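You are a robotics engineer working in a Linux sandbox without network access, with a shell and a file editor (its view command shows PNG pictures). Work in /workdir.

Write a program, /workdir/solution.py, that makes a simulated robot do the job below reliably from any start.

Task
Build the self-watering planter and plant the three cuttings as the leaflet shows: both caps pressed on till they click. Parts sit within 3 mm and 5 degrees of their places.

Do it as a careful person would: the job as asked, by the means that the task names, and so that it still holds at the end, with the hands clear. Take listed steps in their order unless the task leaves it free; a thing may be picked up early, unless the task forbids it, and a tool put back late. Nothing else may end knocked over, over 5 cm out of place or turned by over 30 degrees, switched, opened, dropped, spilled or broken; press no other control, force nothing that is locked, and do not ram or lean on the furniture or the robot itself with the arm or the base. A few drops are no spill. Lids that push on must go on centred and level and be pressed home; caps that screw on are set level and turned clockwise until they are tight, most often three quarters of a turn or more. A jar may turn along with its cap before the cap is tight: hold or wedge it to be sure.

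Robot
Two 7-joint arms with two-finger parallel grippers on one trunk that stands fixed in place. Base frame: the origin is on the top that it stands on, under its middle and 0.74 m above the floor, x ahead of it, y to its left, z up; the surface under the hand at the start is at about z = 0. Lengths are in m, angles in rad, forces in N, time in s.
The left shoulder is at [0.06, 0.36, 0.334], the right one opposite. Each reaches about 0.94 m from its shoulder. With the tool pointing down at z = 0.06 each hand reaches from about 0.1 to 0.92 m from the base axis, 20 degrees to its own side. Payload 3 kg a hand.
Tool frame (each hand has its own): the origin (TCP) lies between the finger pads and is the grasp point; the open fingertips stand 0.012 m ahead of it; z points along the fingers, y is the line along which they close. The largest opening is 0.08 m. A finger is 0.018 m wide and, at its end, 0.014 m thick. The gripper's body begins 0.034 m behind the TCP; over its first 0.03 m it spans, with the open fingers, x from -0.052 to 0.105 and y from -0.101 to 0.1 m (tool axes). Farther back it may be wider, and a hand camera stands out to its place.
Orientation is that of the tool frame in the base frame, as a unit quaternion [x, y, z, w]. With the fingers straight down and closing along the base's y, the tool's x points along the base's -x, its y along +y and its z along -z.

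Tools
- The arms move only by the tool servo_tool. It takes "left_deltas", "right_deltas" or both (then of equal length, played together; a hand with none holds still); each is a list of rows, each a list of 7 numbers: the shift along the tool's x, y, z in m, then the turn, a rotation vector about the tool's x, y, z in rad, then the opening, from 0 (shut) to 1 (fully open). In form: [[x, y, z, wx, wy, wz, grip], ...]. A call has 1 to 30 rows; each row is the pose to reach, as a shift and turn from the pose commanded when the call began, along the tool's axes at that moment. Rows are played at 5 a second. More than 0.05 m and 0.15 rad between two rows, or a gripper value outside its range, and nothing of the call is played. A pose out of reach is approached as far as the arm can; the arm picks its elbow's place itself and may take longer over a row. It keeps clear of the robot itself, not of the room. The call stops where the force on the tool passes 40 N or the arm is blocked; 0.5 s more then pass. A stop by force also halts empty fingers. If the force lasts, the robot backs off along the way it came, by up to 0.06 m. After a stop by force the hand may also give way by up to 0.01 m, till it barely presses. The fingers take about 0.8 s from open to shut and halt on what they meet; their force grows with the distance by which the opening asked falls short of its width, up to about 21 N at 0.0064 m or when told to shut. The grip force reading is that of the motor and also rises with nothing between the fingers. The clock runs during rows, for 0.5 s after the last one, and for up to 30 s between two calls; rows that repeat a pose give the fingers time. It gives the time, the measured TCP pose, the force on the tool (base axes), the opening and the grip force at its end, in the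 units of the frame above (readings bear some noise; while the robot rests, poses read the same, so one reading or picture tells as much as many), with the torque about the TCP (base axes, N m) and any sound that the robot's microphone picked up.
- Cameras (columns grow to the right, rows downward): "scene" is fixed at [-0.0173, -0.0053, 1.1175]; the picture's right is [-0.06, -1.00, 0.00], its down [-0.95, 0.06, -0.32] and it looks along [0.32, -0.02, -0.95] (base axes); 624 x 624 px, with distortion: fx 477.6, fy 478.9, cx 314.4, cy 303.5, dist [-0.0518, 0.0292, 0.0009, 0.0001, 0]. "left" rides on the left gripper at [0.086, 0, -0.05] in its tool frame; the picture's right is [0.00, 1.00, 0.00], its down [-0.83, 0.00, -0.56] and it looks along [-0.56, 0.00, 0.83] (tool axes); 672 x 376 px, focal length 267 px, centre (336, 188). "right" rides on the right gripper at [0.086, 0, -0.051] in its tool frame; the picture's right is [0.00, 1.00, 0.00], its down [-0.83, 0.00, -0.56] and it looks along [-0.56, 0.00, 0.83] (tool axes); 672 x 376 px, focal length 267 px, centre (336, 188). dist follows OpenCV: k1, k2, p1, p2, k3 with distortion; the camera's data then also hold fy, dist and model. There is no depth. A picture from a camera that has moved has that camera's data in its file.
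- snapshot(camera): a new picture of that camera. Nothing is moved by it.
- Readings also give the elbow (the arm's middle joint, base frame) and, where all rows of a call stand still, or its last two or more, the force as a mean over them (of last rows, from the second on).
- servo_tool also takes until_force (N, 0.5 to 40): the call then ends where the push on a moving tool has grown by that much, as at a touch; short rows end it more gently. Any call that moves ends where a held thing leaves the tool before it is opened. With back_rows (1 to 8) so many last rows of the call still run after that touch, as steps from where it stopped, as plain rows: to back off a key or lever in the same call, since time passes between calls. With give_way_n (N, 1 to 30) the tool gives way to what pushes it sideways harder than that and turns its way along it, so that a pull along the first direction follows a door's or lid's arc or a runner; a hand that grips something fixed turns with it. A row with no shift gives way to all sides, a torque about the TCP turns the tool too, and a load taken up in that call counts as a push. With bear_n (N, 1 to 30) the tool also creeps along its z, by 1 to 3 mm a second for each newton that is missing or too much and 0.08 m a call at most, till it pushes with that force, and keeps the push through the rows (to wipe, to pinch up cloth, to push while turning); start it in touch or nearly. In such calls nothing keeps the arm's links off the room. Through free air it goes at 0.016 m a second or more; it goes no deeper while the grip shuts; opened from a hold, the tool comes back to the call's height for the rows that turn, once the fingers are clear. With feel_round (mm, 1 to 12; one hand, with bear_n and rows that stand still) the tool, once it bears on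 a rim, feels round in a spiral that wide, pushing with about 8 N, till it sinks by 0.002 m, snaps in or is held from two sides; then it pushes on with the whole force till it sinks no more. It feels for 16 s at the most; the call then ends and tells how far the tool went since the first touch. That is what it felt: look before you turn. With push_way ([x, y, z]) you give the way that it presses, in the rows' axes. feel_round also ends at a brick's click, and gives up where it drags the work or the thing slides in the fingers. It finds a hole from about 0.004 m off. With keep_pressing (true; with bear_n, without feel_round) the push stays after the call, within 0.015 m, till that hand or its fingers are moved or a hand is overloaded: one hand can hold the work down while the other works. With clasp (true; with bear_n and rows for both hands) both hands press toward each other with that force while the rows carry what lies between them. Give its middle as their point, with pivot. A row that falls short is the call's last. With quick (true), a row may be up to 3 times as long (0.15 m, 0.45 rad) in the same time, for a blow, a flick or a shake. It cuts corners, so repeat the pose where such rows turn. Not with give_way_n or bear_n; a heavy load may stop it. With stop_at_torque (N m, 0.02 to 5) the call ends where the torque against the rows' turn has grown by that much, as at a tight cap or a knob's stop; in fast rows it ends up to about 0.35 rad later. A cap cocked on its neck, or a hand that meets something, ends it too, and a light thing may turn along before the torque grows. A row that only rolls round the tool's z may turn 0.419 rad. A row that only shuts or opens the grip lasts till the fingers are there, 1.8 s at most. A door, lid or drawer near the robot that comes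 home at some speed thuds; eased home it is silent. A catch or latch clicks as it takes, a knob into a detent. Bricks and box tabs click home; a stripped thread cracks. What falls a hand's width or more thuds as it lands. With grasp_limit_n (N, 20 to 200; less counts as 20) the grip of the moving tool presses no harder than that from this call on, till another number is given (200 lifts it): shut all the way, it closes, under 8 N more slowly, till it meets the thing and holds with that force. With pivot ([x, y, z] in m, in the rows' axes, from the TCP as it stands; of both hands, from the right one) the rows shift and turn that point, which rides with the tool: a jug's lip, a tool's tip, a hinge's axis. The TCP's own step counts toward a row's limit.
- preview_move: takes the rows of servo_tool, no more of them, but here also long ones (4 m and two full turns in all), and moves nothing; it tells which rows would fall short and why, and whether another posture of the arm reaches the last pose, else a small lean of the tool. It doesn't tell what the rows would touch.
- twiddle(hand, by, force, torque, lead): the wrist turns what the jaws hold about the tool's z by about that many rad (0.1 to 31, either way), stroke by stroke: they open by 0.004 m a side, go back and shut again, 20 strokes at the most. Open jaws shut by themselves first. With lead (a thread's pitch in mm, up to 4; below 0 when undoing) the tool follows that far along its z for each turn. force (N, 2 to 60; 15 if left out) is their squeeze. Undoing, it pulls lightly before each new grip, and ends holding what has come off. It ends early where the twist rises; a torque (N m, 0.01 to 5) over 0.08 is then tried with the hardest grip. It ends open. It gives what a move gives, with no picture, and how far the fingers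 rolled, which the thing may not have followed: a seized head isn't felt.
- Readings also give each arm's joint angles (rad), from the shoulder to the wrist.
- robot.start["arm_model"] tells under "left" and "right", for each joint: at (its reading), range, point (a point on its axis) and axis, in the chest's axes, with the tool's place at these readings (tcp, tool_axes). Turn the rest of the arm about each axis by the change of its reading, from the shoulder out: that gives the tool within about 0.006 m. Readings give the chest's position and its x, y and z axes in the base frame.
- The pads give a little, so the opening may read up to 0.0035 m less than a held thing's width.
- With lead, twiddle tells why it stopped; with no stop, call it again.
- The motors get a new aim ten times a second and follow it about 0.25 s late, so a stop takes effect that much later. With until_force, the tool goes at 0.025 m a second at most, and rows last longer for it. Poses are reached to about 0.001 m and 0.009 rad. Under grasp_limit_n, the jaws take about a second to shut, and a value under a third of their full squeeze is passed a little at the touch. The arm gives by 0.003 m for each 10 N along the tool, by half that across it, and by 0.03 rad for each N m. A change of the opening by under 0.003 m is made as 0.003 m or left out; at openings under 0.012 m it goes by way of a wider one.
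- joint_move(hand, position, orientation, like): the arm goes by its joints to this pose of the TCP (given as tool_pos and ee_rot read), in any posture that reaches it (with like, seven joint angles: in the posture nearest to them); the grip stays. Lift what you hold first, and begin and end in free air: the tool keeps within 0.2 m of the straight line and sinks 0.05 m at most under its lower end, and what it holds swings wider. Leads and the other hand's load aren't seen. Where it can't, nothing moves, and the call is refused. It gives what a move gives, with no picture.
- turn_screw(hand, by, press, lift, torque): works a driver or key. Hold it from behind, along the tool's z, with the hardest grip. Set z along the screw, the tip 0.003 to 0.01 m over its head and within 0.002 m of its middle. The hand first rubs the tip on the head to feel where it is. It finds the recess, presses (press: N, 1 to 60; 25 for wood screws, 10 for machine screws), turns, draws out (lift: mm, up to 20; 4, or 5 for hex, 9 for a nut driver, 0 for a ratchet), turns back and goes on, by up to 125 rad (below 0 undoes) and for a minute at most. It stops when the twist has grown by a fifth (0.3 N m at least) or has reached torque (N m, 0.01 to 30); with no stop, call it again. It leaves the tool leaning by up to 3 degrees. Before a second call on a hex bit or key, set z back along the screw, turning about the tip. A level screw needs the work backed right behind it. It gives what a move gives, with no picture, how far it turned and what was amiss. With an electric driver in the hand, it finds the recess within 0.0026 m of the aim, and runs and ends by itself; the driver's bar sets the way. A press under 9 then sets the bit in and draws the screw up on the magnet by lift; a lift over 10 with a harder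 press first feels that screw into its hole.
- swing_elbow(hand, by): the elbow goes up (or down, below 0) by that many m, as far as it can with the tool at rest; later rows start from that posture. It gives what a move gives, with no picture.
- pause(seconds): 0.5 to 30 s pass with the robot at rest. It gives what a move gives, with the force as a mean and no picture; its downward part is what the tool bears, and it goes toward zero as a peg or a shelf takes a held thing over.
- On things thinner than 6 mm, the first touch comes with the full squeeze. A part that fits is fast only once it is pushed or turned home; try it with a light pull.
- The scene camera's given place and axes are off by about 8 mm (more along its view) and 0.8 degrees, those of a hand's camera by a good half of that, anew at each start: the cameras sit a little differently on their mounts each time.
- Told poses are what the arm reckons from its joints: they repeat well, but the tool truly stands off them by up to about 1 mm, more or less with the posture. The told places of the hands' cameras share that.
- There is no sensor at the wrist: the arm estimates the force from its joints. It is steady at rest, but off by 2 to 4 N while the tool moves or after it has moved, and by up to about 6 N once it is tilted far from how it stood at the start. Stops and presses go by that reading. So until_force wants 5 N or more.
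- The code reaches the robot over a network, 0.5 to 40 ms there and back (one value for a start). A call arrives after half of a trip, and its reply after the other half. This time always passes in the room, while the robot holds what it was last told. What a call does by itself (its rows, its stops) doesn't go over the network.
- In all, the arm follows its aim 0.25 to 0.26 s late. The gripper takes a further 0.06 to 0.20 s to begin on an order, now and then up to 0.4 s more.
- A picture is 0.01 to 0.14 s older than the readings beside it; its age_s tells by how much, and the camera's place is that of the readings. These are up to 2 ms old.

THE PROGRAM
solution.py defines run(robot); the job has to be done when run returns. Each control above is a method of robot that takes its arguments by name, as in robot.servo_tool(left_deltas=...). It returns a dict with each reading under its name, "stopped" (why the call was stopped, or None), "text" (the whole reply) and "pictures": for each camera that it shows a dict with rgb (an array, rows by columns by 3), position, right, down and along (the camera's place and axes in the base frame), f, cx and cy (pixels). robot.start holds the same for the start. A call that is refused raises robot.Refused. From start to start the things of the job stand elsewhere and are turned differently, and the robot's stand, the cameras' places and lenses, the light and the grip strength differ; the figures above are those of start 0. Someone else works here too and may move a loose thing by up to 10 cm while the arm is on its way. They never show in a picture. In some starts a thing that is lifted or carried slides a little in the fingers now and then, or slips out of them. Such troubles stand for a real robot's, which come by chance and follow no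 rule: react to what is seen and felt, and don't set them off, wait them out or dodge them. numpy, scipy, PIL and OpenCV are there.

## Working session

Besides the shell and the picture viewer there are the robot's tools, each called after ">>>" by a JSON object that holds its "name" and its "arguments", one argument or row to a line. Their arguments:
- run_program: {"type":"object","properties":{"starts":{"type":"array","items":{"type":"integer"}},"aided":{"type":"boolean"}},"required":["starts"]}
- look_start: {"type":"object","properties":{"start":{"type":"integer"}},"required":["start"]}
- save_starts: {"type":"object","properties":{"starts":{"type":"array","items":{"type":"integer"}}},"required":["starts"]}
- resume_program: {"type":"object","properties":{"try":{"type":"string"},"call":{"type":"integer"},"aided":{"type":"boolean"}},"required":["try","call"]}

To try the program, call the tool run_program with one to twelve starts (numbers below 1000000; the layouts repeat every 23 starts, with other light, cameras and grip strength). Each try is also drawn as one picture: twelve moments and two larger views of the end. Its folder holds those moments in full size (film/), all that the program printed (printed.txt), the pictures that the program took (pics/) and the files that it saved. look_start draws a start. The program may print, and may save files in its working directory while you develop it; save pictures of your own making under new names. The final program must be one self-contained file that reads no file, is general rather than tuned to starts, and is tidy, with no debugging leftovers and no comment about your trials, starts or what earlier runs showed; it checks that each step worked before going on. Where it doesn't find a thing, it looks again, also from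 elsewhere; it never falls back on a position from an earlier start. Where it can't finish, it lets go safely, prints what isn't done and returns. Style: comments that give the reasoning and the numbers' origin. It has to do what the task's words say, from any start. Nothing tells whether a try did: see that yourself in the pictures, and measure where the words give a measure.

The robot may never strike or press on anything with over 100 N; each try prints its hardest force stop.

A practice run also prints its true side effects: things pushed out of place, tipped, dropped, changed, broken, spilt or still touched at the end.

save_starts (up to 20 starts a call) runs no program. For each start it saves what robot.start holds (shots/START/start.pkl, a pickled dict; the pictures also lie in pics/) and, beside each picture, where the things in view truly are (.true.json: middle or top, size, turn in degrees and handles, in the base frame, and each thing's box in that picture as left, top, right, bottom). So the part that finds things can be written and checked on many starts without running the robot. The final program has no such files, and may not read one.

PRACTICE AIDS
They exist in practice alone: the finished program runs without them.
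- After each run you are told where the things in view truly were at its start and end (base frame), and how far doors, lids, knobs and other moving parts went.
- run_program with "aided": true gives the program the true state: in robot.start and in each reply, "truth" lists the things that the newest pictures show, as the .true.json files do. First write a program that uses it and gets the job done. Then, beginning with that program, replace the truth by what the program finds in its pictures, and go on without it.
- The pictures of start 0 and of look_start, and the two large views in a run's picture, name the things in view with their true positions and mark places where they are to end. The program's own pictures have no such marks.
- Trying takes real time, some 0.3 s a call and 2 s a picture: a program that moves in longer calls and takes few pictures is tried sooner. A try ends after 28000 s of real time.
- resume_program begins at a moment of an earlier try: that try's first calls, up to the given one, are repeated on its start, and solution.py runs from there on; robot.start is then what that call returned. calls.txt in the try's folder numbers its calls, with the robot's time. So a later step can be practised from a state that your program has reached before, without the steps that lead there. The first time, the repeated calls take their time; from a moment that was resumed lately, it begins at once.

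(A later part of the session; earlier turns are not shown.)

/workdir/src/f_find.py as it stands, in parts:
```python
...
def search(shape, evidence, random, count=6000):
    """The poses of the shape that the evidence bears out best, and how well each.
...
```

```bash
cd /workdir && cat src/g_crew.py
```

```text
# ----------------------------------------------------------------------------- moving and looking

# Large things are looked for first: once on the map, they explain what they hide.
THINGS = [TROUGH, BOARD, DECK, LEAFLET, *[ARCH] * 2, *[POT] * 3, TUBE, FLOAT, FILLER_CAP,
          *[CUTTING] * 3, *[WICK] * 3, GAUGE_CAP]
SAFE_HEIGHT = 0.2       # the hands stay over the tallest part (an arch, 0.18) while one is lost
# Views of the trough from above and from four sides: the camera's place from the trough's middle,
# and the tool's yaw and pitch in degrees. They are for the left hand; the right one mirrors them.
TROUGH_VIEWS = [(0, 0, 0.32, 0, 34), (-0.1, -0.05, 0.3, 0, 8), (0, -0.13, 0.3, 50, 15),
                (0, 0.13, 0.3, -50, 15), (0.09, 0, 0.33, 0, 50)]


class Crew:
    """The two arms at work: they travel, look, and keep the planner's map up to date."""

    def __init__(self, robot):
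        self.robot = robot
        self.arms = [Arm(robot, "left"), Arm(robot, "right")]
        self.planner = Planner(self.arms)
        self.random = self.planner.random
        self.planner.things = self.things = [Thing(shape, pose_of(-UP)) for shape in THINGS]
        self.trough = self.things[0]
        for thing in self.things:
            thing.lost, thing.sure = True, False

    def others(self, thing=None):
        """The things, besides this one, that rest in known places."""
        return [other for other in self.things if not (other is thing or other.held or other.lost)]

    def travel(self, arm, joints, pose=None):
        """Through free air to this posture, in which the tool has this pose."""
        skins = [arm.load.shape.skin] if arm.load else []
        route = self.planner.route(arm, joints, [placed(arm.hold, skin[::len(skin) // 250 + 1]) for skin in skins])
        if route is None:
            Dev.noway(self, arm, joints)  # DEV
            raise NoWay(f"the {arm.side} arm finds no free way")
        poses = list(arm.forward(route)[0])
        poses[-1] = poses[-1] if pose is None else pose
        arm.move(*poses, pace=0.7 if arm.load else 1.0)
        # The controller picks the elbow's place itself. The plan holds only for the planned one.
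        if np.abs(arm.joints - joints).max() > 0.15:
            note('  posture', arm.side, (arm.joints - joints) / DEG)  # DEV
            arm.take_posture(joints)

    def stand_aside(self, arm, joints):
        if np.abs(arm.joints - joints).max() > 0.15:
            self.travel(arm, joints)

    def rise(self, arm, height):
        """Brings the TCP up to this height, as straight as the room allows."""
        pose = moved(arm.aim, (height - arm.aim[2, 3]) * UP)
        joints, reached = arm.solve(pose, arm.joints)
        if height > arm.aim[2, 3] + 0.01 and reached[0] and (arm.slack(joints) > LEAST_SLACK).all():
            if self.planner.spare(arm, joints, arm.width, self.planner.room(), self.planner.other(arm).joints).min() > 0:
                self.travel(arm, joints[0], pose)

    # -- taking pictures

    def look(self, arm):
        """A new view. Things that it shows to be gone from their places are marked as lost."""
        picture = self.robot.snapshot(camera=arm.side)["pictures"][arm.side]
        arm.note_mount(picture)
        other = self.planner.other(arm)
        balls = np.vstack([self.planner.fixed, np.c_[arm.link_balls(arm.joints)[1][0], Arm.BALLS][:8],
                           np.c_[other.link_balls(other.joints)[1][0], Arm.BALLS]])
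        view = View(arm, picture, balls, arm.load)
        for thing in self.others():
            thing.lost = thing.sure and view.misses(thing)
            if thing.lost: note('  MISSED', thing.shape.name, thing.middle / MM, Dev.err(thing))  # DEV
        return view

    def look_from(self, arms, cameras, costs=0.0):
        """The view from the best of these poses that one of the arms gets to, in a list; an empty
        one if none does. The poses have the camera's position and the tool's axes."""
        room, plans = self.planner.room(), []
        for arm in arms:
            tools = cameras @ pose_of(-arm.mount[:3, 3])
            aside = self.planner.rest(self.planner.other(arm), tools[:1, :3, 3])
            more, joints = self.planner.path_costs(arm, [tools], 0.0, arm.width + 0.01, room, aside)
            if any(thing.lost for thing in self.things):
                more += UNFIT * (hand_to_table(moved(tools, -SAFE_HEIGHT * UP), arm.width) < 0)
            # Short ways are better, and so is a way for which the other arm need not move.
            more += (costs + 0.15 * np.abs(joints - arm.joints).max(1)
                     + min(np.abs(self.planner.other(arm).joints - aside).max(), 1.5))
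            plans += [(more[k], arm, aside, joints[k], tools[k]) for k in np.argsort(more)[:2] if more[k] < UNFIT]
        for _, arm, aside, joints, pose in sorted(plans, key=lambda plan: plan[0]):
            with suppress(NoWay):
                self.stand_aside(self.planner.other(arm), aside)
                self.travel(arm, joints, pose)
                return [self.look(arm)]
        note('  no view', cameras[0, :3, 3] / MM)  # DEV
        return []

    def look_at(self, target, offset, thing=None):
        """A view of the target, where the thing is, from about this far off it (see look_from)."""
        count = 500
        strays = self.random.normal(size=(count, 3)) * np.linspace(0, 0.4, count)[:, None]
        sights = strays * np.linalg.norm(offset) - offset
        # The fingers fill the picture's foot, so the target is kept toward its head.
        yaws, nods = self.random.uniform([-np.pi, -0.4], [np.pi, 0.15], (count, 2)).T
        ahead, aside, up = (unit(sights)[:, None] @ turns_about(2, yaws)[:, :3, :3])[:, 0].T
        pitches = CAMERA_LEAN - np.arctan2(ahead, -up) + nods
        lines = target - np.linspace(0.15, 1, 18)[:, None] * sights[:, None]
        hidden = self.planner.load_gaps(lines, self.planner.room([thing])) < 0.01
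        costs = 10 * np.sum(strays ** 2, 1) + (aside / 0.5) ** 4 + 0.5 * pitches ** 2 + 5 * hidden
        return self.look_from(self.arms, moved(turns_about(2, yaws) @ turns_about(1, pitches + np.pi), target - sights), costs)

    def look_round(self, target, radius, height, count, thing=None):
        """Views of the target from so many places on a circle over it."""
        offsets = placed(turn(z=self.random.uniform(0, 2 * np.pi)), ring(radius, height * UP, count))
        return [view for offset in offsets for view in self.look_at(target, offset, thing)]

    def sweep(self):
        """Views of the whole table, each time from other places. One takes in about 0.4 x 0.7 m."""
        xs, ys = (np.linspace(low + 0.1, high - 0.1, count) for (low, high), count in zip(self.planner.table.T, (3, 5)))
        return [view for k, y in enumerate(ys) for x in xs[::1 - 2 * (k % 2)]
                for view in self.look_round(np.array([x, y, 0.02]), 0.1, 0.33, 1)]

    # -- the map

    def survey(self):
        """Photographs the table, calibrates the cameras and looks for all things."""
        def rows(arm, ys):
            """The near row looks back to the robot's feet, the far one out to the table's edge."""
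            poses = [tool_pose([x, y * np.sign(arm.base[1]), 0.45], 0, pitch * DEG) for k, y in enumerate(ys)
                     for x, pitch in ((0.47, 20), (0.33, 45))[::1 - 2 * (k % 2)]]
            return [view for pose in poses for view in self.look_from([arm], pose[None])]

        Dev.tag = 'survey'  # DEV
        for arm in self.arms:
            self.rise(arm, 0.4)
        views = []
        for arm in self.arms:
            own = rows(arm, (0.38, 0.12))
            set_gains(arm, own)
            views += own
        # Walls may stand close behind the table, and 0.15 m from its ends.
        self.planner.table = table_edges(views)
        self.planner.fence = self.planner.table + [[-0.35, -0.15], [0.025, 0.15]]
        for arm in self.arms[::-1]:
            outer = abs(self.planner.table[int(arm.base[1] > 0), 1]) - 0.08
            views += rows(arm, [min(outer, 0.64)] * bool(outer > 0.48))
        self.planner.table = table_edges(views)
        note('table', self.planner.table.ravel() / MM)  # DEV

        # Turned end for end, three of the trough's four rings would still fit: 0.76 of its edges.
        for least in (0.85, 0.8, 0.6):
            evidence = Evidence(views, TROUGH.colour, [], self.planner.table, self.planner.table, 0.07)
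            for self.trough.pose, _ in list(search(TROUGH, evidence, self.random))[:1]:
                Dev.tag = 'calib'  # DEV
                close = [view for arm in self.arms for side in np.sign(arm.base[1:2])
                         for x, y, z, yaw, pitch in TROUGH_VIEWS for view in self.look_from([arm], tool_pose(
                             self.trough.pose[:3, 3] + [x, side * y, z], side * yaw * DEG, pitch * DEG)[None])]
                support = calibrate(self.trough, close)
                note('calib', support, [a.camera_error[:3, 3] / MM for a in self.arms], self.trough.pose[:3, 3] / MM)  # DEV
                if support > least:
                    self.trough.lost, self.trough.sure, self.trough.fitted = False, True, True
                    return self.find_lost(views + close, self.planner.table)
            views += self.sweep()
        raise Trouble("the trough is not to be found")

    def shift(self, thing, pose):
        """Gives a thing its new pose. All that is fitted in the planter goes along with the trough
        or the deck."""
        change = pose @ inverse(thing.pose)
        for other in self.things:
            if other is thing or (other.fitted and thing.fitted and thing.shape.large):
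                other.pose, other.lost, other.sure = change @ other.pose, False, True

    def find_lost(self, views, area):
        for thing in self.things:
            found = thing.lost and find(thing.shape, views, self.others(thing), self.planner.table, area, self.random)
            if found:
                self.shift(thing, found.pose)
                thing.sure = found.sure
            if found is not False: note('find', thing.shape.name, found and (found.middle / MM).round(), found and found.sure, Dev.top(), found and Dev.err(thing))  # DEV

    def inspect(self, thing):
        """Measures a thing anew in close views from all sides. If it is not there, it is lost."""
        Dev.tag = 'inspect ' + thing.shape.name  # DEV
        distance = 0.09 + thing.shape.extent
        views = self.look_round(thing.middle, 0.75 * distance, distance, 5, thing)
        area = thing.middle[:2] + np.array([[-1], [1]]) * (thing.shape.extent + 0.03)
        found = find(thing.shape, views, self.others(thing), self.planner.table, area, self.random)
        thing.lost = not found
        if found:
            self.shift(thing, found.pose)
        note('inspect', thing.shape.name, len(views), found and (found.middle / MM).round(), Dev.top(), Dev.err(thing))  # DEV

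    def update_map(self):
        """Finds what is lost: round the place where it surely was, or else all over the table.
        Then takes a close look at what has been seen only vaguely."""
        sweeps = 0
        for _ in range(3 * len(self.things)):
            lost = [thing for thing in self.things if thing.lost]
            vague = [thing for thing in self.things if not thing.sure]
            if not lost and not vague:
                return
            if not lost:
                self.inspect(vague[0])
                continue
            for arm in self.arms:
                self.rise(arm, SAFE_HEIGHT + 0.06)
            if lost[0].sure:
                Dev.tag = 'near ' + lost[0].shape.name  # DEV
                lost[0].sure, spot = False, lost[0].middle * [1, 1, 0] + 0.02 * UP
                area = spot[:2] + np.array([[-1], [1]]) * (lost[0].shape.extent + 0.2)
                self.find_lost(self.look_round(spot, 0.13, 0.3, 4, lost[0]), area)
            elif sweeps < 3:
                Dev.tag = 'sweep'  # DEV
                sweeps += 1
                self.find_lost(self.sweep(), self.planner.table)
            else:
                break
        raise Trouble(f"the {(lost + vague)[0].shape.name} is not to be found")

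    def measure(self, thing, views, slide):
        """Fits a thing that rests where it is to the views: it may have slid by about slide, and
        turned accordingly. False if they show that it is not there."""
        spin = slide / max(thing.shape.extent, 0.02) * bool(thing.shape.turns or thing.shape.large or not thing.standing)
        trial, others = Thing(thing.shape, thing.pose), self.others(thing)
        support, count = align(trial, views, others, [slide, slide, 0, 0, 0, spin], 0.002 + 1.5 * slide)
        colour = colour_shown(trial, views, others)
        note('  measure', thing.shape.name, support, count, colour, (trial.pose - thing.pose)[:3, 3] / MM, 'err', Dev.err(trial))  # DEV
        there = support > 0.45 and colour > 0.15
        if there and count >= 20:
            self.shift(thing, trial.pose)
        return there or count < 20
```

```bash
cd /workdir && cat src/h_job.py
```

```text
# ----------------------------------------------------------------------------- the job

CAPS = (FILLER_CAP, GAUGE_CAP)
TOUCH = 6                           # N; the force reading strays by up to 4 N while the tool moves
HOME, HOME_TURN = 0.003, 3.5 * DEG  # the task allows 3 mm and 5 degrees


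class Step:
    """One part's place: at this point (mm) in the frame of the thing that the step base has fitted.
    From where the part first meets its hole or neck it sinks by sink; from above all round it, by
    depth."""

    def __init__(self, shape, base, at, sink=0, depth=None):
        self.shape, self.base, self.at = shape, base, np.array(at) * MM
        self.sink, self.lift = sink * MM, (depth or sink) * MM + HOVER
        self.thing = None

    @property
    def seat(self):
        base = self.base.thing.pose if self.base.thing else self.base.seat
        return base @ pose_of(self.at)

    @property
    def place(self):
        return Place(self.seat, self.lift, self.shape.turns)

    def holds(self, thing, leeway=1.0):
        """Whether the thing's pose is one that it may have here."""
        distance, angle = gap_between(thing.pose, self.place.nearest(self.shape, thing.pose))
        return distance < leeway * HOME and angle < HOME_TURN


def leaflet_steps(trough):
    """The steps in the leaflet's order. A cutting's lower leaf points to the end with the gauge."""
    start = Step(TROUGH, None, (0, 0, 0))
    start.thing = trough
    deck = Step(DECK, start, (0, 0, 53), sink=7)
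    pots = [Step(POT, deck, (*place, -13), sink=25) for place in POT_PLACES]
    tube = Step(TUBE, deck, (*GAUGE_PLACE, -45), sink=57)
    return [*[Step(WICK, start, (*place, 8), sink=12, depth=52) for place in POT_PLACES],
            deck, Step(FILLER_CAP, deck, (*FILLER_PLACE, 14), sink=11), *pots,
            tube, Step(FLOAT, tube, (0, 0, 4), sink=91), Step(GAUGE_CAP, tube, (0, 0, 87), sink=8, depth=22),
            *[Step(ARCH, deck, (*place, 12), sink=20) for place in ARCH_PLACES],
            *[Step(CUTTING, pot, (0, 0, 4), sink=36) for pot in pots]]


class Builder(Crew):
    """Carries out the steps."""

    def __init__(self, robot):
        super().__init__(robot)
        self.steps = leaflet_steps(self.trough)
        self.weighed = []       # parts for which an early move has been considered
        self.checked = False    # the whole planter has been looked at since the last move

    # -- handling

    def enter(self, arm, way):
        self.travel(arm, way.gate_joints, way.gate)
        arm.way = way

    def lift(self, arm):
        """Straight up to the top of the hand's way."""
        arm.move(moved(arm.aim, max(arm.way.above[2, 3] - arm.aim[2, 3], 0.001) * UP), pace=0.25)

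    def leave(self, arm):
        """Up and out of the hand's way, into free air."""
        if arm.aim[2, 3] < arm.way.above[2, 3] - 0.003:
            self.lift(arm)
        way, arm.way = arm.way, None
        arm.move(way.gate, pace=0.5)

    def measure_hold(self, arm, view):
        """Fits the held thing to the view. Between the flat pads it can only slide along them and
        turn about the line along which they close. Mostly it has not, so a larger slide has to fit
        clearly better. False if none fits."""
        thing, trials = arm.load, []
        for slide, handicap in ((0.0005, 0), (0.003, 0.08), (0.007, 0.15)):
            thing.pose = view.tool @ arm.hold
            spread = [slide, 0.0005, slide, 0.015, 0.01 + 15 * slide, 0.015]
            support, count = align(thing, [view], self.others(), spread, 0.001 + 2 * slide, frame=view.tool)
            change = inverse(view.tool) @ thing.pose @ inverse(arm.hold)  # DEV
            note('  hold', slide / MM, support, count, change[:3, 3] / MM, rotation_vector(change[:3, :3]) / DEG, 'err', Dev.err(thing))  # DEV
            trials.append((support * (count >= 20) - handicap, inverse(view.tool) @ thing.pose))
            if trials[-1][0] > 0.8:
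                break
        support, hold = max(trials, key=lambda trial: trial[0])
        arm.hold = hold if support > 0.4 else arm.hold
        thing.pose = view.tool @ arm.hold
        return support > 0.4

    def pick(self, plan):
        """Takes the thing. It is measured from three heights on the way, as it may have been moved."""
        arm, thing, way = plan.arm, plan.thing, plan.pick
        expected = thing.pose

        def goal(slide):
            thing.lost = not self.measure(thing, [self.look(arm)], slide) or gap_between(thing.pose, expected)[0] > 0.012
            if any(other.lost for other in self.things):
                raise Trouble("something is not where it was")
            return thing.pose @ inverse(expected) @ way.goal

        Dev.tag = 'pick ' + thing.shape.name  # DEV
        self.stand_aside(self.planner.other(arm), plan.aside)
        arm.set_opening(plan.grip.openings[0])
        self.enter(arm, way)
        arm.move(moved(goal(0.003), way.lift * UP))
        arm.move(moved(goal(0.002), way.lift * UP))
        if arm.lower(way.lift, 0.004, TOUCH + 2):
            thing.sure = False
            raise Trouble(f"the fingers met something on their way to the {thing.shape.name}")
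        goal(0.001)
        # 20 N is the gentlest grip that there is; 200 lifts the limit.
        arm.set_opening(0, grasp_limit_n=20 if thing.shape is CUTTING else 200)
        note('  width', arm.width / MM)  # DEV
        if not -0.005 < arm.width - plan.grip.width < 0.003:    # the pads give by up to 3.5 mm
            thing.sure = False
            raise Trouble(f"the fingers did not close on the {thing.shape.name}")
        # Closing has drawn the grip's point into the middle between the pads.
        hold = inverse(arm.pose) @ thing.pose
        arm.hold = moved(hold, [0, -placed(hold, plan.grip.point)[1], 0])
        arm.load, arm.grip, arm.origin, thing.held = thing, plan.grip, Place(thing.pose, thing.lift), True
        self.lift(arm)
        Dev.tag = 'lifted ' + thing.shape.name  # DEV
        self.measure_hold(arm, self.look(arm))
        self.leave(arm)

    def put(self, arm, way, place, step=None):
        """Sets the held thing into the place, which is the step's if there is one, and lets go."""
        thing, sink = arm.load, step.sink if step else max(place.lift - HOVER, 0.005)
        self.enter(arm, way)
        for _ in range(3):
            # The part and its place are measured in the same pictures, so that errors cancel.
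            Dev.tag = 'hover ' + thing.shape.name  # DEV
            arm.move(way.above, pace=0.5)
            for height in (sink + 0.008, sink + 0.003):
                view = self.look(arm)
                self.measure_hold(arm, view)
                if step and (step.base.thing.lost or not self.measure(step.base.thing, [view], 0.001)):
                    step.base.thing.lost = True
                    raise Trouble(f"the {step.base.shape.name} is not where it was")
                goal = (step.place if step else place).nearest(thing.shape, way.goal @ arm.hold) @ inverse(arm.hold)
                if not self.planner.allows(goal, arm.grip.openings[1]):
                    raise Trouble(f"the {thing.shape.name} has slid too far in the fingers")
                arm.move(moved(goal, (arm.aim[2, 3] - goal[2, 3]) * UP), moved(goal, height * UP), pace=0.15)
            arm.snapped = False
            if self.feed(arm, goal, sink, step):
                break
            self.lift(arm)
        else:
            step.base.thing.sure = False
            raise Trouble(f"the {thing.shape.name} does not go into its place")
        arm.set_opening(arm.grip.openings[1])
        thing.pose, thing.lift = goal @ arm.hold, max(way.lift, PICK_LIFT)
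        arm.load, thing.held, thing.clicked, thing.presses = None, False, arm.snapped, 0
        self.lift(arm)
        Dev.tag = 'left ' + thing.shape.name  # DEV
        view = self.look(arm)
        thing.sure = self.sits(thing, step, [view]) if step else self.measure(thing, [view], 0.002)
        note('  TRUE', Dev.rec(thing))  # DEV
        self.leave(arm)

    def feed(self, arm, goal, sink, step):
        """Lowers the held thing, from just over its hole, till it bears. True if it is then home.
        Where it stops short, it stands on the rim, and the hand feels round for the hole."""
        def height():
            return arm.pose[2, 3] - goal[2, 3]

        touched = arm.lower(0.006, 0.001, TOUCH) or arm.lower(sink + 0.003, 0.0015, TOUCH)
        note('  fed', touched, (arm.pose - goal)[:3, 3] / MM, arm.force)  # DEV
        if step and height() > HOME:
            arm.play([arm.aim] * 3, bear_n=8, feel_round=3, push_way=(-arm.aim[2, :3]).tolist())
            note('  felt', (arm.pose - goal)[:3, 3] / MM, arm.force)  # DEV
        if not step or height() < HOME:
            return touched or not step
        # It may have slid up between the fingers, or down.
        hold = arm.hold
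        self.measure_hold(arm, self.look(arm))
        return (arm.pose @ arm.hold - goal @ hold)[2, 3] < HOME

    def sits(self, thing, step, views):
        """Whether the views show the thing in the step's place. Sideways its hole holds it."""
        seat, others = step.place.nearest(thing.shape, thing.pose), self.others(thing)
        trial = Thing(thing.shape, seat)
        spin = 0.002 / thing.shape.extent * bool(thing.shape.turns)
        support, count = align(trial, views, others, [0.001, 0.001, 0.002, 0, 0, spin], 0.004)
        colour = colour_shown(trial, views, others)
        note('  sits', thing.shape.name, support, count, colour, (trial.pose - seat)[:3, 3] / MM, gap_between(trial.pose, seat)[1] / DEG, 'err', Dev.err(trial))  # DEV
        return count < 20 or (support > 0.45 and colour > 0.15 and step.holds(trial))

    def press(self, cap):
        """Presses the cap with the shut fingertips, harder each time, till it is heard to snap."""
        arm, way, aside = self.planner.poke(cap)
        Dev.tag = 'press ' + cap.shape.name  # DEV
        self.stand_aside(self.planner.other(arm), aside)
        arm.set_opening(0)
        self.enter(arm, way)
        before = cap.pose
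        self.measure(cap, [self.look(arm)], 0.001)
        arm.move(moved(way.above, (cap.pose - before)[:3, 3]), pace=0.3)
        arm.snapped = False
        # The arm gives 3 mm for each 10 N and stops 0.25 s late, so longer strides press harder.
        arm.lower(way.lift + 0.004, 0.002, TOUCH)
        note('  touch', (arm.pose - way.goal)[:3, 3] / MM, arm.force)  # DEV
        for force, stride in ((15, 0.001), (25, 0.001), (35, 0.001), (40, 0.002)):
            if not arm.snapped:
                arm.lower(0.016, stride, force)
                note('  pressed', force, (arm.pose - way.goal)[:3, 3] / MM, arm.force, arm.snapped)  # DEV
                self.lift(arm)
        cap.clicked, cap.presses = arm.snapped, cap.presses + (not arm.snapped)
        self.leave(arm)
        if not cap.clicked:
            raise Trouble(f"the {cap.shape.name} did not click")

    # -- when something has gone wrong

    def set_aside(self, arm):
        """Puts the held thing on a free spot or back where it was. If there is no such way, it is
        lowered where it is till it bears."""
        thing = arm.load
        thing.pose = arm.pose @ arm.hold
        places = [Place(thing.set_down(spot, upright), HOVER, 0) for upright in (thing.standing, False)
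                  for spot in self.planner.free_spots(thing) if thing.shape.stands or not upright]
        for place in places + [arm.origin] if thing.shape.stands else [arm.origin] + places:
            way = self.planner.way_down(arm, place)
            if way:
                return self.put(arm, way, place)
        arm.way = Way(arm.aim, 0)
        arm.lower(arm.aim[2, 3], 0.004, TOUCH)
        arm.set_opening(arm.grip.openings[0])
        self.mislay(arm)

    def mislay(self, arm):
        """Notes that the hand's load has left it and lies somewhere below."""
        thing, arm.load = arm.load, None
        thing.pose = arm.pose @ arm.hold
        thing.pose = moved(thing.pose, -thing.bottom * UP)
        thing.held, thing.lost, thing.sure, thing.lift = False, True, True, PICK_LIFT

    def recover(self):
        """Brings both hands, empty, into free air."""
        for arm in self.arms:
            for _ in range(4):
                try:
                    if arm.load and arm.width < arm.grip.width - 0.005:
                        self.mislay(arm)
                    if not arm.load and arm.width > arm.opening + 0.003:      # shut on something else
                        arm.set_opening(arm.width + 0.012)
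                    if arm.way:
                        self.leave(arm)
                    if arm.load:
                        self.set_aside(arm)
                except Trouble as trouble:
                    self.report(trouble)

    def report(self, trouble):
        print(f"Trouble: {trouble}.")
        note('TROUBLE', trouble)  # DEV
        if isinstance(trouble, Slip) and trouble.arm.load:
            self.mislay(trouble.arm)

    # -- the steps

    def early_move(self):
        """Parts that stand close to the trough may be hemmed in once the planter has grown. The
        Transfer that takes the next such part away while that is easy; or None."""
        planter = [Thing(step.shape, step.seat) for step in self.steps]
        shapes = [step.shape for step in self.steps]
        for thing in self.things:
            beside = (np.abs(placed(inverse(self.trough.pose), thing.middle)[:2]) < [0.33, 0.21]).all()
            if beside and thing.shape.stands and not (thing.fitted or thing.shape is DECK or thing in self.weighed):
                first = shapes.index(thing.shape)
                gone = [other for other in self.things if other.shape in shapes[:first]]
                move = self.planner.early_move(thing, self.steps[first].place,
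                                               planter[:first + shapes.count(thing.shape) - 1], gone)
                self.weighed.append(thing)
                if move:
                    return move
        return None

    def advance(self, step):
        """One move toward getting the step done; or, if a part is in its place, the step's end."""
        place = step.place
        loose = [thing for thing in self.planner.all(step.shape) if not thing.fitted]
        for thing in loose:
            if step.holds(thing) and thing.presses < 2:
                if step.shape in CAPS and not thing.clicked:
                    self.press(thing)
                thing.pose = thing.pose if step.shape.turns else place.pose
                step.thing, thing.fitted = thing, True
                return
        plan = (step.shape is DECK and self.early_move()) or self.planner.next_move(loose, place)
        if not plan:
            loose[0].sure = False
            raise Trouble(f"no grip is to be had on the {step.shape.name}")
        note('PLAN', plan.thing.shape.name, plan.arm.side, plan.thing.middle / MM, 'g', plan.thing.shape.grips.index(plan.grip), Dev.pit(plan.pick), Dev.pit(plan.put), plan.cost, plan.place is place or plan.place.pose[:3, 3] / MM)  # DEV
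        self.checked = False
        self.pick(plan)
        self.put(plan.arm, plan.put, plan.place, step if plan.place is place else None)

    def check(self):
        """Looks at the finished planter from all sides. What does not seem to sit gets a closer look."""
        Dev.tag = 'check'  # DEV
        views = self.look_round(self.trough.middle + 0.06 * UP, 0.2, 0.25, 4)
        self.measure(self.planner.all(DECK)[0], views, 0.001)
        for step in self.steps:
            step.thing.sure = step.shape is WICK or self.sits(step.thing, step, views)
        self.checked = True

    def build(self):
        self.survey()
        troubles = 0
        for _ in range(8 * len(self.steps)):
            try:
                self.update_map()
                for step in self.steps:
                    if step.thing and not step.holds(step.thing, 1.5):      # it has been knocked since
                        step.thing.fitted = step.thing.clicked = False
                        step.thing = None
                step = next((step for step in self.steps if not step.thing), None)
                if step:
                    self.advance(step)
                elif self.checked:
                    return
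                else:
                    self.check()
            except Trouble as trouble:
                troubles += 1
                if troubles > 20:
                    raise
                self.report(trouble)
                self.recover()

    def finish(self):
        """Leaves the hands empty and clear, and tells what is not done."""
        self.recover()
        for arm in self.arms:
            with suppress(Trouble):
                self.stand_aside(arm, self.planner.rest(arm))
        left = [step.shape.name for step in self.steps if not step.thing]
        print(f"Not done: {', '.join(left)}." if left else "The planter is built and planted.")


def run(robot):
    builder = Builder(robot)
    Dev.things = lambda: builder.things  # DEV
    try:
        builder.build()
    except (Trouble, robot.Refused) as trouble:
        builder.report(trouble)
    builder.finish()
```

```bash
cd /workdir && for s in 1 4 7 9 11 12 13 15 20 22; do echo "== $s"; grep "FINAL\|cpu\|MISSED\|NOWAY\|SHORT\|STOP\|no view\|calib" runs/016_start$s/log.txt | awk '{ if ($0 ~ /FINAL/) print; else print }' | ./py -c "
import sys,re
import numpy as np
out=[]
for l in sys.stdin:
    l=l.rstrip()
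    if 'FINAL' in l:
        m=re.search(r'FINAL (.*?) \[(.*?)\] \[(.*?)\] ax (\S+) yaw (\S+)',l)
        e=np.array(m[3].split(),float); ax=float(m[4]); yw=float(m[5])
        if np.linalg.norm(e)>2.5 or ax>3 or (abs(yw)>2.5 and abs(abs(yw)-180)>2.5): print('  ',m[1],m[2],e,ax,yw)
    else: print(l[:220])
"; done
```

```text
== 1
[96s #72] calib 0.95 [array([1.2, 1.4, 0.5]), array([ 2.3,  2.3, -2.4])] [294.6 201.    0. ]
[259s #151] cpu 117.23
== 4
[93s #69] calib 0.96 [array([ 5.5, -4.9,  1. ]), array([ 1.4,  0.9, -7.7])] [293.6  99.5   0. ]
[238s #125] cpu 122.86
== 7
[92s #69] calib 0.95 [array([-6.1,  1. ,  3.1]), array([-2.8,  1.8, -6.4])] [295.  101.3   0. ]
[94s #71] NOWAY right [0.9 0.2 0.1 2.5 0.5 1.1 0.3] [ 2.4 -0.1  0.   2.9 -0.9  1.  -0.3]
[160s #80] NOWAY right [ 2.1 -0.2  0.5  2.9 -0.3  1.2 -0.2] [ 0.5 -0.   0.   2.8  0.4  1.3  0.2]
[160s #80] NOWAY right [ 2.1 -0.2  0.5  2.9 -0.3  1.2 -0.2] [ 0.7 -0.3  0.   2.9  0.2  1.1  0.2]
[304s #134] SHORT .367, -1.567] left_elbow: [-0.0459, 0.1059, 0.51] left hand out of reach, approached as far as the arm can: row 15 (row 15: the arm would meet the robot's body; short by 0.014 m and 0.035 rad) right_t
   gauge cap 421. 562.  15. [-1.4 -1.2  4. ] 90.0 -0.0
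[304s #134] cpu 143.49
== 9
[101s #73] calib 0.96 [array([ 3.6,  0.1, -3.8]), array([-5.6,  0.3,  4.3])] [ 244.9 -100.9    0. ]
   gauge tube   96. -496.   48. [ 1.7 -2.7 -0.5] 0.0 -0.0
   gauge float  185. -490.   58. [ 1.3 -3.8 -2.6] 0.0 -0.0
   filler cap 201. 336.  10. [-2.9 -0.4  0. ] 0.0 0.0
[306s #179] cpu 121.11
== 11
[87s #64] calib 0.95 [array([ 4.5, -0.5, -1.2]), array([ 1. , -0.4,  2. ])] [295.  100.7   0. ]
[312s #145] cpu 124.30
== 12
[102s #76] calib 0.95 [array([-1.8,  0.9,  1.3]), array([ 1.1, -0.5,  4.7])] [295.2  -0.9   0. ]
   wick  256. -195.   17. [ 0.5 -0.9  0.1] 165.52 -0.0
[288s #167] cpu 121.61
== 13
[87s #65] calib 0.95 [array([ 0.8, -0.4, -4.9]), array([  4.6,  -3.3, -10. ])] [295.3 100.2   0. ]
[175s #100] NOWAY right [ 1.1 -0.2  0.1  2.7  0.3  1.   0.4] [ 2.5 -0.   0.   2.8 -0.7  1.2 -0.3]
[175s #100] NOWAY right [ 1.1 -0.2  0.1  2.7  0.3  1.   0.4] [ 2.5 -0.1  0.   2.9 -0.8  1.2 -0.3]
[267s #142] SHORT 58, 1.337] right_elbow: [0.0472, -0.146, 0.5809] right hand out of reach, approached as far as the arm can: row 18 (row 18: the arm would meet the robot's body; short by 0.024 m and 0.017 rad) right j
   gauge cap  75. 171.  15. [ 1.9 -0.1  1. ] 4.42 -0.0
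[267s #142] cpu 136.68
== 15
[92s #65] calib 0.92 [array([0.5, 9. , 7. ]), array([-0.9, -1.4,  2.1])] [ 296.7 -199.5    0. ]
[355s #201] NOWAY left [ 0.  -0.5 -0.   1.5 -0.   2.1  0. ] [-2.3 -1.2  0.   2.8  0.   2.   0. ]
[355s #201] NOWAY left [ 0.  -0.5 -0.   1.5 -0.   2.1  0. ] [-2.7 -0.8  0.   2.9  0.1  1.6  0.1]
[420s #228] SHORT 8, 0.976] right_elbow: [0.0609, -0.1449, 0.5791] right hand out of reach, approached as far as the arm can: row 5 (row 5: the arm would meet the robot's body; short by 0.009 m and 0.105 rad) right joi
   leaflet  650. -302.  132. [2.8 1.6 0. ] 0.0 0.0
   pot  472. -299.   20. [2.6 1.  0. ] 0.0 -0.0
   pot 453. -43.  20. [2.4 0.8 0. ] 0.0 0.0
   gauge tube  129. -508.   48. [ 2.6  0.2 -0.5] 0.0 -0.0
   gauge float  256. -586.   58. [ 2.6 -1.1 -1.3] 0.0 -0.0
   cutting  230. -740.   60. [ 3.2 -0.5  0. ] 0.0 0.33
   gauge cap  79. 211.  15. [0.4 0.9 0.7] 90.53 -0.0
[420s #228] cpu 129.38
== 20
[90s #67] calib 0.96 [array([-4. ,  0.2, -5.2]), array([ 0.8, -0.3, -0.3])] [294.6 199.6   0. ]
   gauge cap 210. 590.  15. [1.9 0.7 0. ] 179.6 0.0
[250s #143] cpu 118.67
== 22
[90s #67] calib 0.97 [array([ 3.6, -1.6,  0.8]), array([-0.5,  0.4,  6.3])] [295.3 200.2   0. ]
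   wick 331. -11.   6. [0.3 0.2 0.1] 179.63 0.0
[302s #154] cpu 109.79
```

```bash
cd /workdir && grep -n "joint_move" -B1 runs/015_start0/calls.txt | head -40; grep "posture" runs/015_start0/log.txt | head -12; grep -c REFUSED runs/01[56]*/log.txt; grep -h REFUSED runs/*/log.txt | head; grep -l joint_move runs/*/solution.py | head -30; free -m; nproc
```

```text
8-8 11.2 s servo_tool
9:9 12.2 s joint_move
--
14-14 18.0 s servo_tool
15:15 19.2 s joint_move
--
21-21 26.9 s servo_tool
22:22 27.9 s joint_move
--
27-27 33.9 s servo_tool
28:28 35.1 s joint_move
--
30-30 39.3 s servo_tool
31:31 40.4 s joint_move
--
36-36 48.2 s servo_tool
37:37 49.7 s joint_move
--
40-40 52.5 s servo_tool
41:41 53.6 s joint_move
--
46-46 60.5 s servo_tool
47:47 61.6 s joint_move
--
52-52 68.8 s servo_tool
53:53 70.0 s joint_move
--
55-55 75.2 s servo_tool
56:56 76.6 s joint_move
--
67-67 121.7 s servo_tool
68:68 122.9 s joint_move
--
70-70 129.1 s servo_tool
71:71 130.6 s joint_move
--
76-76 135.5 s servo_tool
77:77 136.5 s joint_move
--
79-79 139.9 s servo_tool
[11s #8]   posture left [-12.4  -0.3  12.1   0.2   0.6   0.1  -0.8]
[18s #14]   posture left [16.5 -0.2 -8.6 -0.4 -4.8  0.4  6. ]
[27s #21]   posture right [-13.4  -0.1  13.1  -0.2   0.4   0.3  -0.9]
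[34s #27]   posture right [16.4 -0.5 -8.8 -0.1 -4.7  0.5  6.2]
[39s #30]   posture left [ 15.    0.3 -16.5   0.4   3.   -0.3  -1.7]
[48s #36]   posture left [-27.2  -0.7  27.3  -0.1   1.6   0.5  -1.4]
[52s #40]   posture left [-13.   -0.4  13.2  -0.4   5.7   1.   -4.1]
[60s #46]   posture left [  9.9  -0.4 -10.   -0.   -4.2   0.    3.2]
[69s #52]   posture left [18.3 -1.  -9.6  0.  -5.3  0.5  7.2]
[75s #55]   posture right [-24.3   1.8  26.2   0.7  -7.7  -2.8   5.2]
[122s #67]   posture right [14.8 -1.2 -8.   0.7 -4.3 -0.2  5.8]
[129s #70]   posture left [-24.2   3.1  28.3   1.9 -19.4  -6.1  10.8]
runs/015_start0/log.txt:0
runs/016_start1/log.txt:0
runs/016_start11/log.txt:0
runs/016_start12/log.txt:0
runs/016_start13/log.txt:0
runs/016_start15/log.txt:0
runs/016_start20/log.txt:0
runs/016_start22/log.txt:0
runs/016_start4/log.txt:0
runs/016_start7/log.txt:2
runs/016_start9/log.txt:0
[159s #78] REFUSED joint_move it found no way there; nothing moved
[206s #93] REFUSED joint_move it found no way there; nothing moved
runs/005_start0/solution.py
runs/006_start2/solution.py
runs/007_start8/solution.py
runs/008_start8/solution.py
runs/009_start1/solution.py
runs/010_start1/solution.py
runs/011_start0/solution.py
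runs/011_start10/solution.py
runs/011_start11/solution.py
runs/011_start12/solution.py
runs/011_start2/solution.py
runs/011_start3/solution.py
runs/011_start4/solution.py
runs/011_start5/solution.py
runs/011_start6/solution.py
runs/011_start7/solution.py
runs/011_start8/solution.py
runs/011_start9/solution.py
runs/012_start13/solution.py
runs/012_start14/solution.py
runs/012_start15/solution.py
runs/012_start16/solution.py
runs/012_start17/solution.py
runs/012_start18/solution.py
runs/012_start19/solution.py
runs/012_start20/solution.py
runs/012_start21/solution.py
runs/012_start22/solution.py
runs/012_start9/solution.py
runs/013_start2/solution.py
               total        used        free      shared  buff/cache   available
Mem:            3984         341        3676          13         179        3642
Swap:              0           0           0
2
```

```bash
cd /workdir && grep -h -i "joint_move\|joints" runs/00*/printed.txt | head -10; grep -n "joint_move" -B1 runs/007*/calls.txt | head -30; cat build; cat py; cat dev/ed.py
```

```text
right joints allow a turn about the tool's z of: [3.316, -4.363]
dict_keys(['stopped', 'text', 'time_s', 'left_tool_pos', 'left_ee_rot', 'left_force', 'left_wrist_torque', 'left_gripper_width', 'left_finger_force', 'left_joint angles', 'left_elbow', 'right_tool_pos', 'right_ee_rot', 'right_force', 'right_wrist_torque', 'right_gripper_width', 'right_finger_force', 'right_joint angles', 'right_elbow', "right joints allow a turn about the tool's z of", 'chest position', 'chest axes', 'truth', 'pictures']) dict_keys([]) 1.1142377853393555
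(["right joints allow a turn about the tool's z of: [1.571, -4.363]"], [0.4201, -0.0799, 0.2709], [0.286, -0.206, 0.37, 2.456, 0.096, 0.881, 0.588])
(["right joints allow a turn about the tool's z of: [3.142, -2.793]"], [0.4205, -0.0802, 0.27], [0.438, -0.194, 0.218, 2.456, 0.054, 0.88, -0.953])
(["right joints allow a turn about the tool's z of: [4.363, -1.396]"], [0.4201, -0.0801, 0.2699], [0.557, -0.195, 0.103, 2.463, 0.03, 0.867, -2.192])
(["right joints allow a turn about the tool's z of: [3.142, -2.793]"], [0.42, -0.0804, 0.2705], [0.436, -0.199, 0.222, 2.461, 0.058, 0.874, -0.948])
(["right joints allow a turn about the tool's z of: [1.571, -4.363]"], [0.4204, -0.0797, 0.2699], [0.284, -0.202, 0.372, 2.454, 0.094, 0.883, 0.586])
(["right joints allow a turn about the tool's z of: [0.0, -5.76]"], [0.4207, -0.08, 0.2699], [-0.075, -0.255, 0.724, 2.454, 0.222, 0.89, 2.065])
[0.36, -0.36, 0.3] 0 (["right joints allow a turn about the tool's z of: [2.967, -4.538]"], [0.3595, -0.3605, 0.2993], [0.014, -0.789, -0.014, 2.852, -0.014, 1.077, 0.012])
[0.3, -0.36, 0.3] 0 (["right joints allow a turn about the tool's z of: [2.618, -4.538]"], [0.3006, -0.3591, 0.3006], [0.014, -1.068, -0.009, 2.981, -0.012, 1.225, 0.014])
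1:1 1.6 s joint_move
2:2 3.7 s joint_move
--
4-4 5.4 s snapshot
5:5 7.5 s joint_move
--
7-7 8.4 s snapshot
8:8 10.9 s joint_move
--
10-10 11.9 s snapshot
11:11 16.4 s joint_move
--
13-13 17.4 s snapshot
14:14 19.7 s joint_move
--
16-16 20.6 s snapshot
17:17 23.1 s joint_move
--
19-19 24.0 s snapshot
20:20 26.6 s joint_move
--
22-22 27.5 s snapshot
23:23 30.0 s joint_move
--
25-25 30.9 s snapshot
26:26 34.4 s joint_move
--
28-28 35.3 s snapshot
29:29 37.6 s joint_move
--
#!/bin/bash
# ./build            final solution.py
# ./build dev/x.py   sources + dev hooks + that runner
cd /workdir
if [ -z "$1" ]; then cat src/*.py | sed '/# DEV$/d' > solution.py; else cat src/*.py dev/truth.py dev/hooks.py "$@" > solution.py; fi
python3 -c "import ast;ast.parse(open('solution.py').read())" && wc -l solution.py
#!/bin/bash
PYTHONPATH=$PYTHONPATH:/workdir/dev exec python3 "$@"
import re
def sub(fn, a, b, n=1):
    s=open(fn).read(); assert s.count(a)>=1, (fn,a); assert n!=1 or s.count(a)==1, ('multi',fn,a); open(fn,'w').write(s.replace(a,b))
```

```bash
cd /workdir && grep -v "FINAL\|  hold" runs/016_start7/log.txt | cut -c1-230 | sed -n '10,80p' | grep -v "find " | head -50; for s in 13 15; do grep -v "FINAL\|find " runs/016_start$s/log.txt | cut -c1-330 | tail -22 | grep -v "^ *File\|^    \|\^"; done
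```

```text
[64s #48]   posture left [ 10.3  -0.3 -10.4  -0.1  -4.2   0.1   3.5]
[72s #54]   posture left [ 18.8  -0.5 -10.   -0.4  -5.4   0.3   7.1]
[79s #57]   posture right [-24.    1.7  25.8   0.6  -7.5  -2.7   5.3]
[92s #69] calib 0.95 [array([-6.1,  1. ,  3.1]), array([-2.8,  1.8, -6.4])] [295.  101.3   0. ]
[94s #71] NOWAY right [0.9 0.2 0.1 2.5 0.5 1.1 0.3] [ 2.4 -0.1  0.   2.9 -0.9  1.  -0.3]
[127s #72]   posture right [-12.2  -0.4  13.3  -0.2   5.8   1.   -4.7]
[159s #77]   posture right [-24.4  -1.4  25.9   0.3   3.9  -0.9  -3.5]
[159s #78] REFUSED joint_move it found no way there; nothing moved
[160s #80] NOWAY right [ 2.1 -0.2  0.5  2.9 -0.3  1.2 -0.2] [ 0.5 -0.   0.   2.8  0.4  1.3  0.2]
[160s #80] NOWAY right [ 2.1 -0.2  0.5  2.9 -0.3  1.2 -0.2] [ 0.7 -0.3  0.   2.9  0.2  1.1  0.2]
[184s #82]   posture right [ 33.7  -2.1 -17.3  -1.  -10.1   1.5  13.1]
[198s #87]   posture left [-13.2   0.1  13.5   0.4  -3.   -0.4   2.1]
[204s #91]   posture right [ 35.7  -2.5 -18.3  -0.6 -10.5   1.8  13.8]
[206s #93] REFUSED joint_move it found no way there; nothing moved
[213s #96] inspect cutting 5 [  95. -145.   60.] 1.29/0.36@94,-144,60/0 [-1.3  2.   0. ] tilt 0.0/0 yaw -0.6/-2.0
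[218s #97]   posture right [17.2 -0.7 -9.1 -0.1 -5.   0.3  6.4]
[240s #105]   posture left [-14.6   0.8  14.7  -0.4  -9.7   1.1   6.4]
[251s #112] inspect cutting 5 [ 317. -152.   66.] 1.66/0.43@317,-151,66/0 0.78/0.28@320,-135,58/32 [-1.   1.4  1.3] tilt 0.0/0 yaw -21.7/-22.0
[268s #116]   posture left [ 41.   -4.5 -20.1   0.2 -12.6   1.5  16.7]
[276s #120]   posture right [ 20.3  -1.1 -21.7   0.2  -4.8   0.1   4.4]
[286s #126]   posture right [-18.5  -1.1   9.8  -0.1   5.5   0.4  -6.9]
[295s #129]   posture left [-21.    4.6  32.   -0.5 -27.   -1.5  12.6]
[304s #134] SHORT .367, -1.567] left_elbow: [-0.0459, 0.1059, 0.51] left hand out of reach, approached as far as the arm can: row 15 (row 15: the arm would meet the robot's body; short by 0.014 m and 0.035 rad) right_t
[304s #134] Traceback (most recent call last):
  File "solution.py", line 2216, in run
    b.survey(); b.update_map()
                ~~~~~~~~~~~~^^
  File "solution.py", line 1768, in update_map
    self.inspect(vague[0])
    ~~~~~~~~~~~~^^^^^^^^^^
  File "solution.py", line 1750, in inspect
    views = self.look_round(thing.middle, 0.75 * distance, distance, 5, thing)
  File "solution.py", line 1679, in look_round
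    return [view for offset in offsets for view in self.look_at(target, offset, thing)]
                                                   ~~~~~~~~~~~~^^^^^^^^^^^^^^^^^^^^^^^
  File "solution.py", line 1674, in look_at
    return self.look_from(self.arms, moved(turns_about(2, yaws) @ turns_about(1, pitches + np.pi), target - sights), costs)
           ~~~~~~~~~~~~~~^^^^^^^^^^^^^^^^^^^^^^^^^^^^^^^^^^^^^^^^^^^^^^^^^^^^^^^^^^^^^^^^^^^^^^^^^^^^^^^^^^^^^^^^^^^^^^^^^^
  File "solution.py", line 1657, in look_from
    self.travel(arm, joints, pose)
    ~~~~~~~~~~~^^^^^^^^^^^^^^^^^^^
  File "solution.py", line 1607, in travel
    arm.move(*poses, pace=0.7 if arm.load else 1.0)
    ~~~~~~~~^^^^^^^^^^^^^^^^^^^^^^^^^^^^^^^^^^^^^^^
  File "solution.py", line 556, in move
    self.heed(self.play([between(knots[k], knots[k + 1], place - k) for k, place in zip(whole, places)]))
    ~~~~~~~~~^^^^^^^^^^^^^^^^^^^^^^^^^^^^^^^^^^^^^^^^^^^^^^^^^^^^^^^^^^^^^^^^^^^^^^^^^^^^^^^^^^^^^^^^^^^^
  File "solution.py", line 540, in heed
    raise Slip(self) if "left the tool" in stopped else Trouble(f"the {self.side} hand was stopped: {stopped}")
<run_path>.Trouble: the left hand was stopped: out of reach
<run_path>.Trouble: the right hand was stopped: out of reach

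[267s #142] cpu 136.68
<run_path>.Trouble: the right hand was stopped: out of reach

[420s #228] cpu 129.38
```

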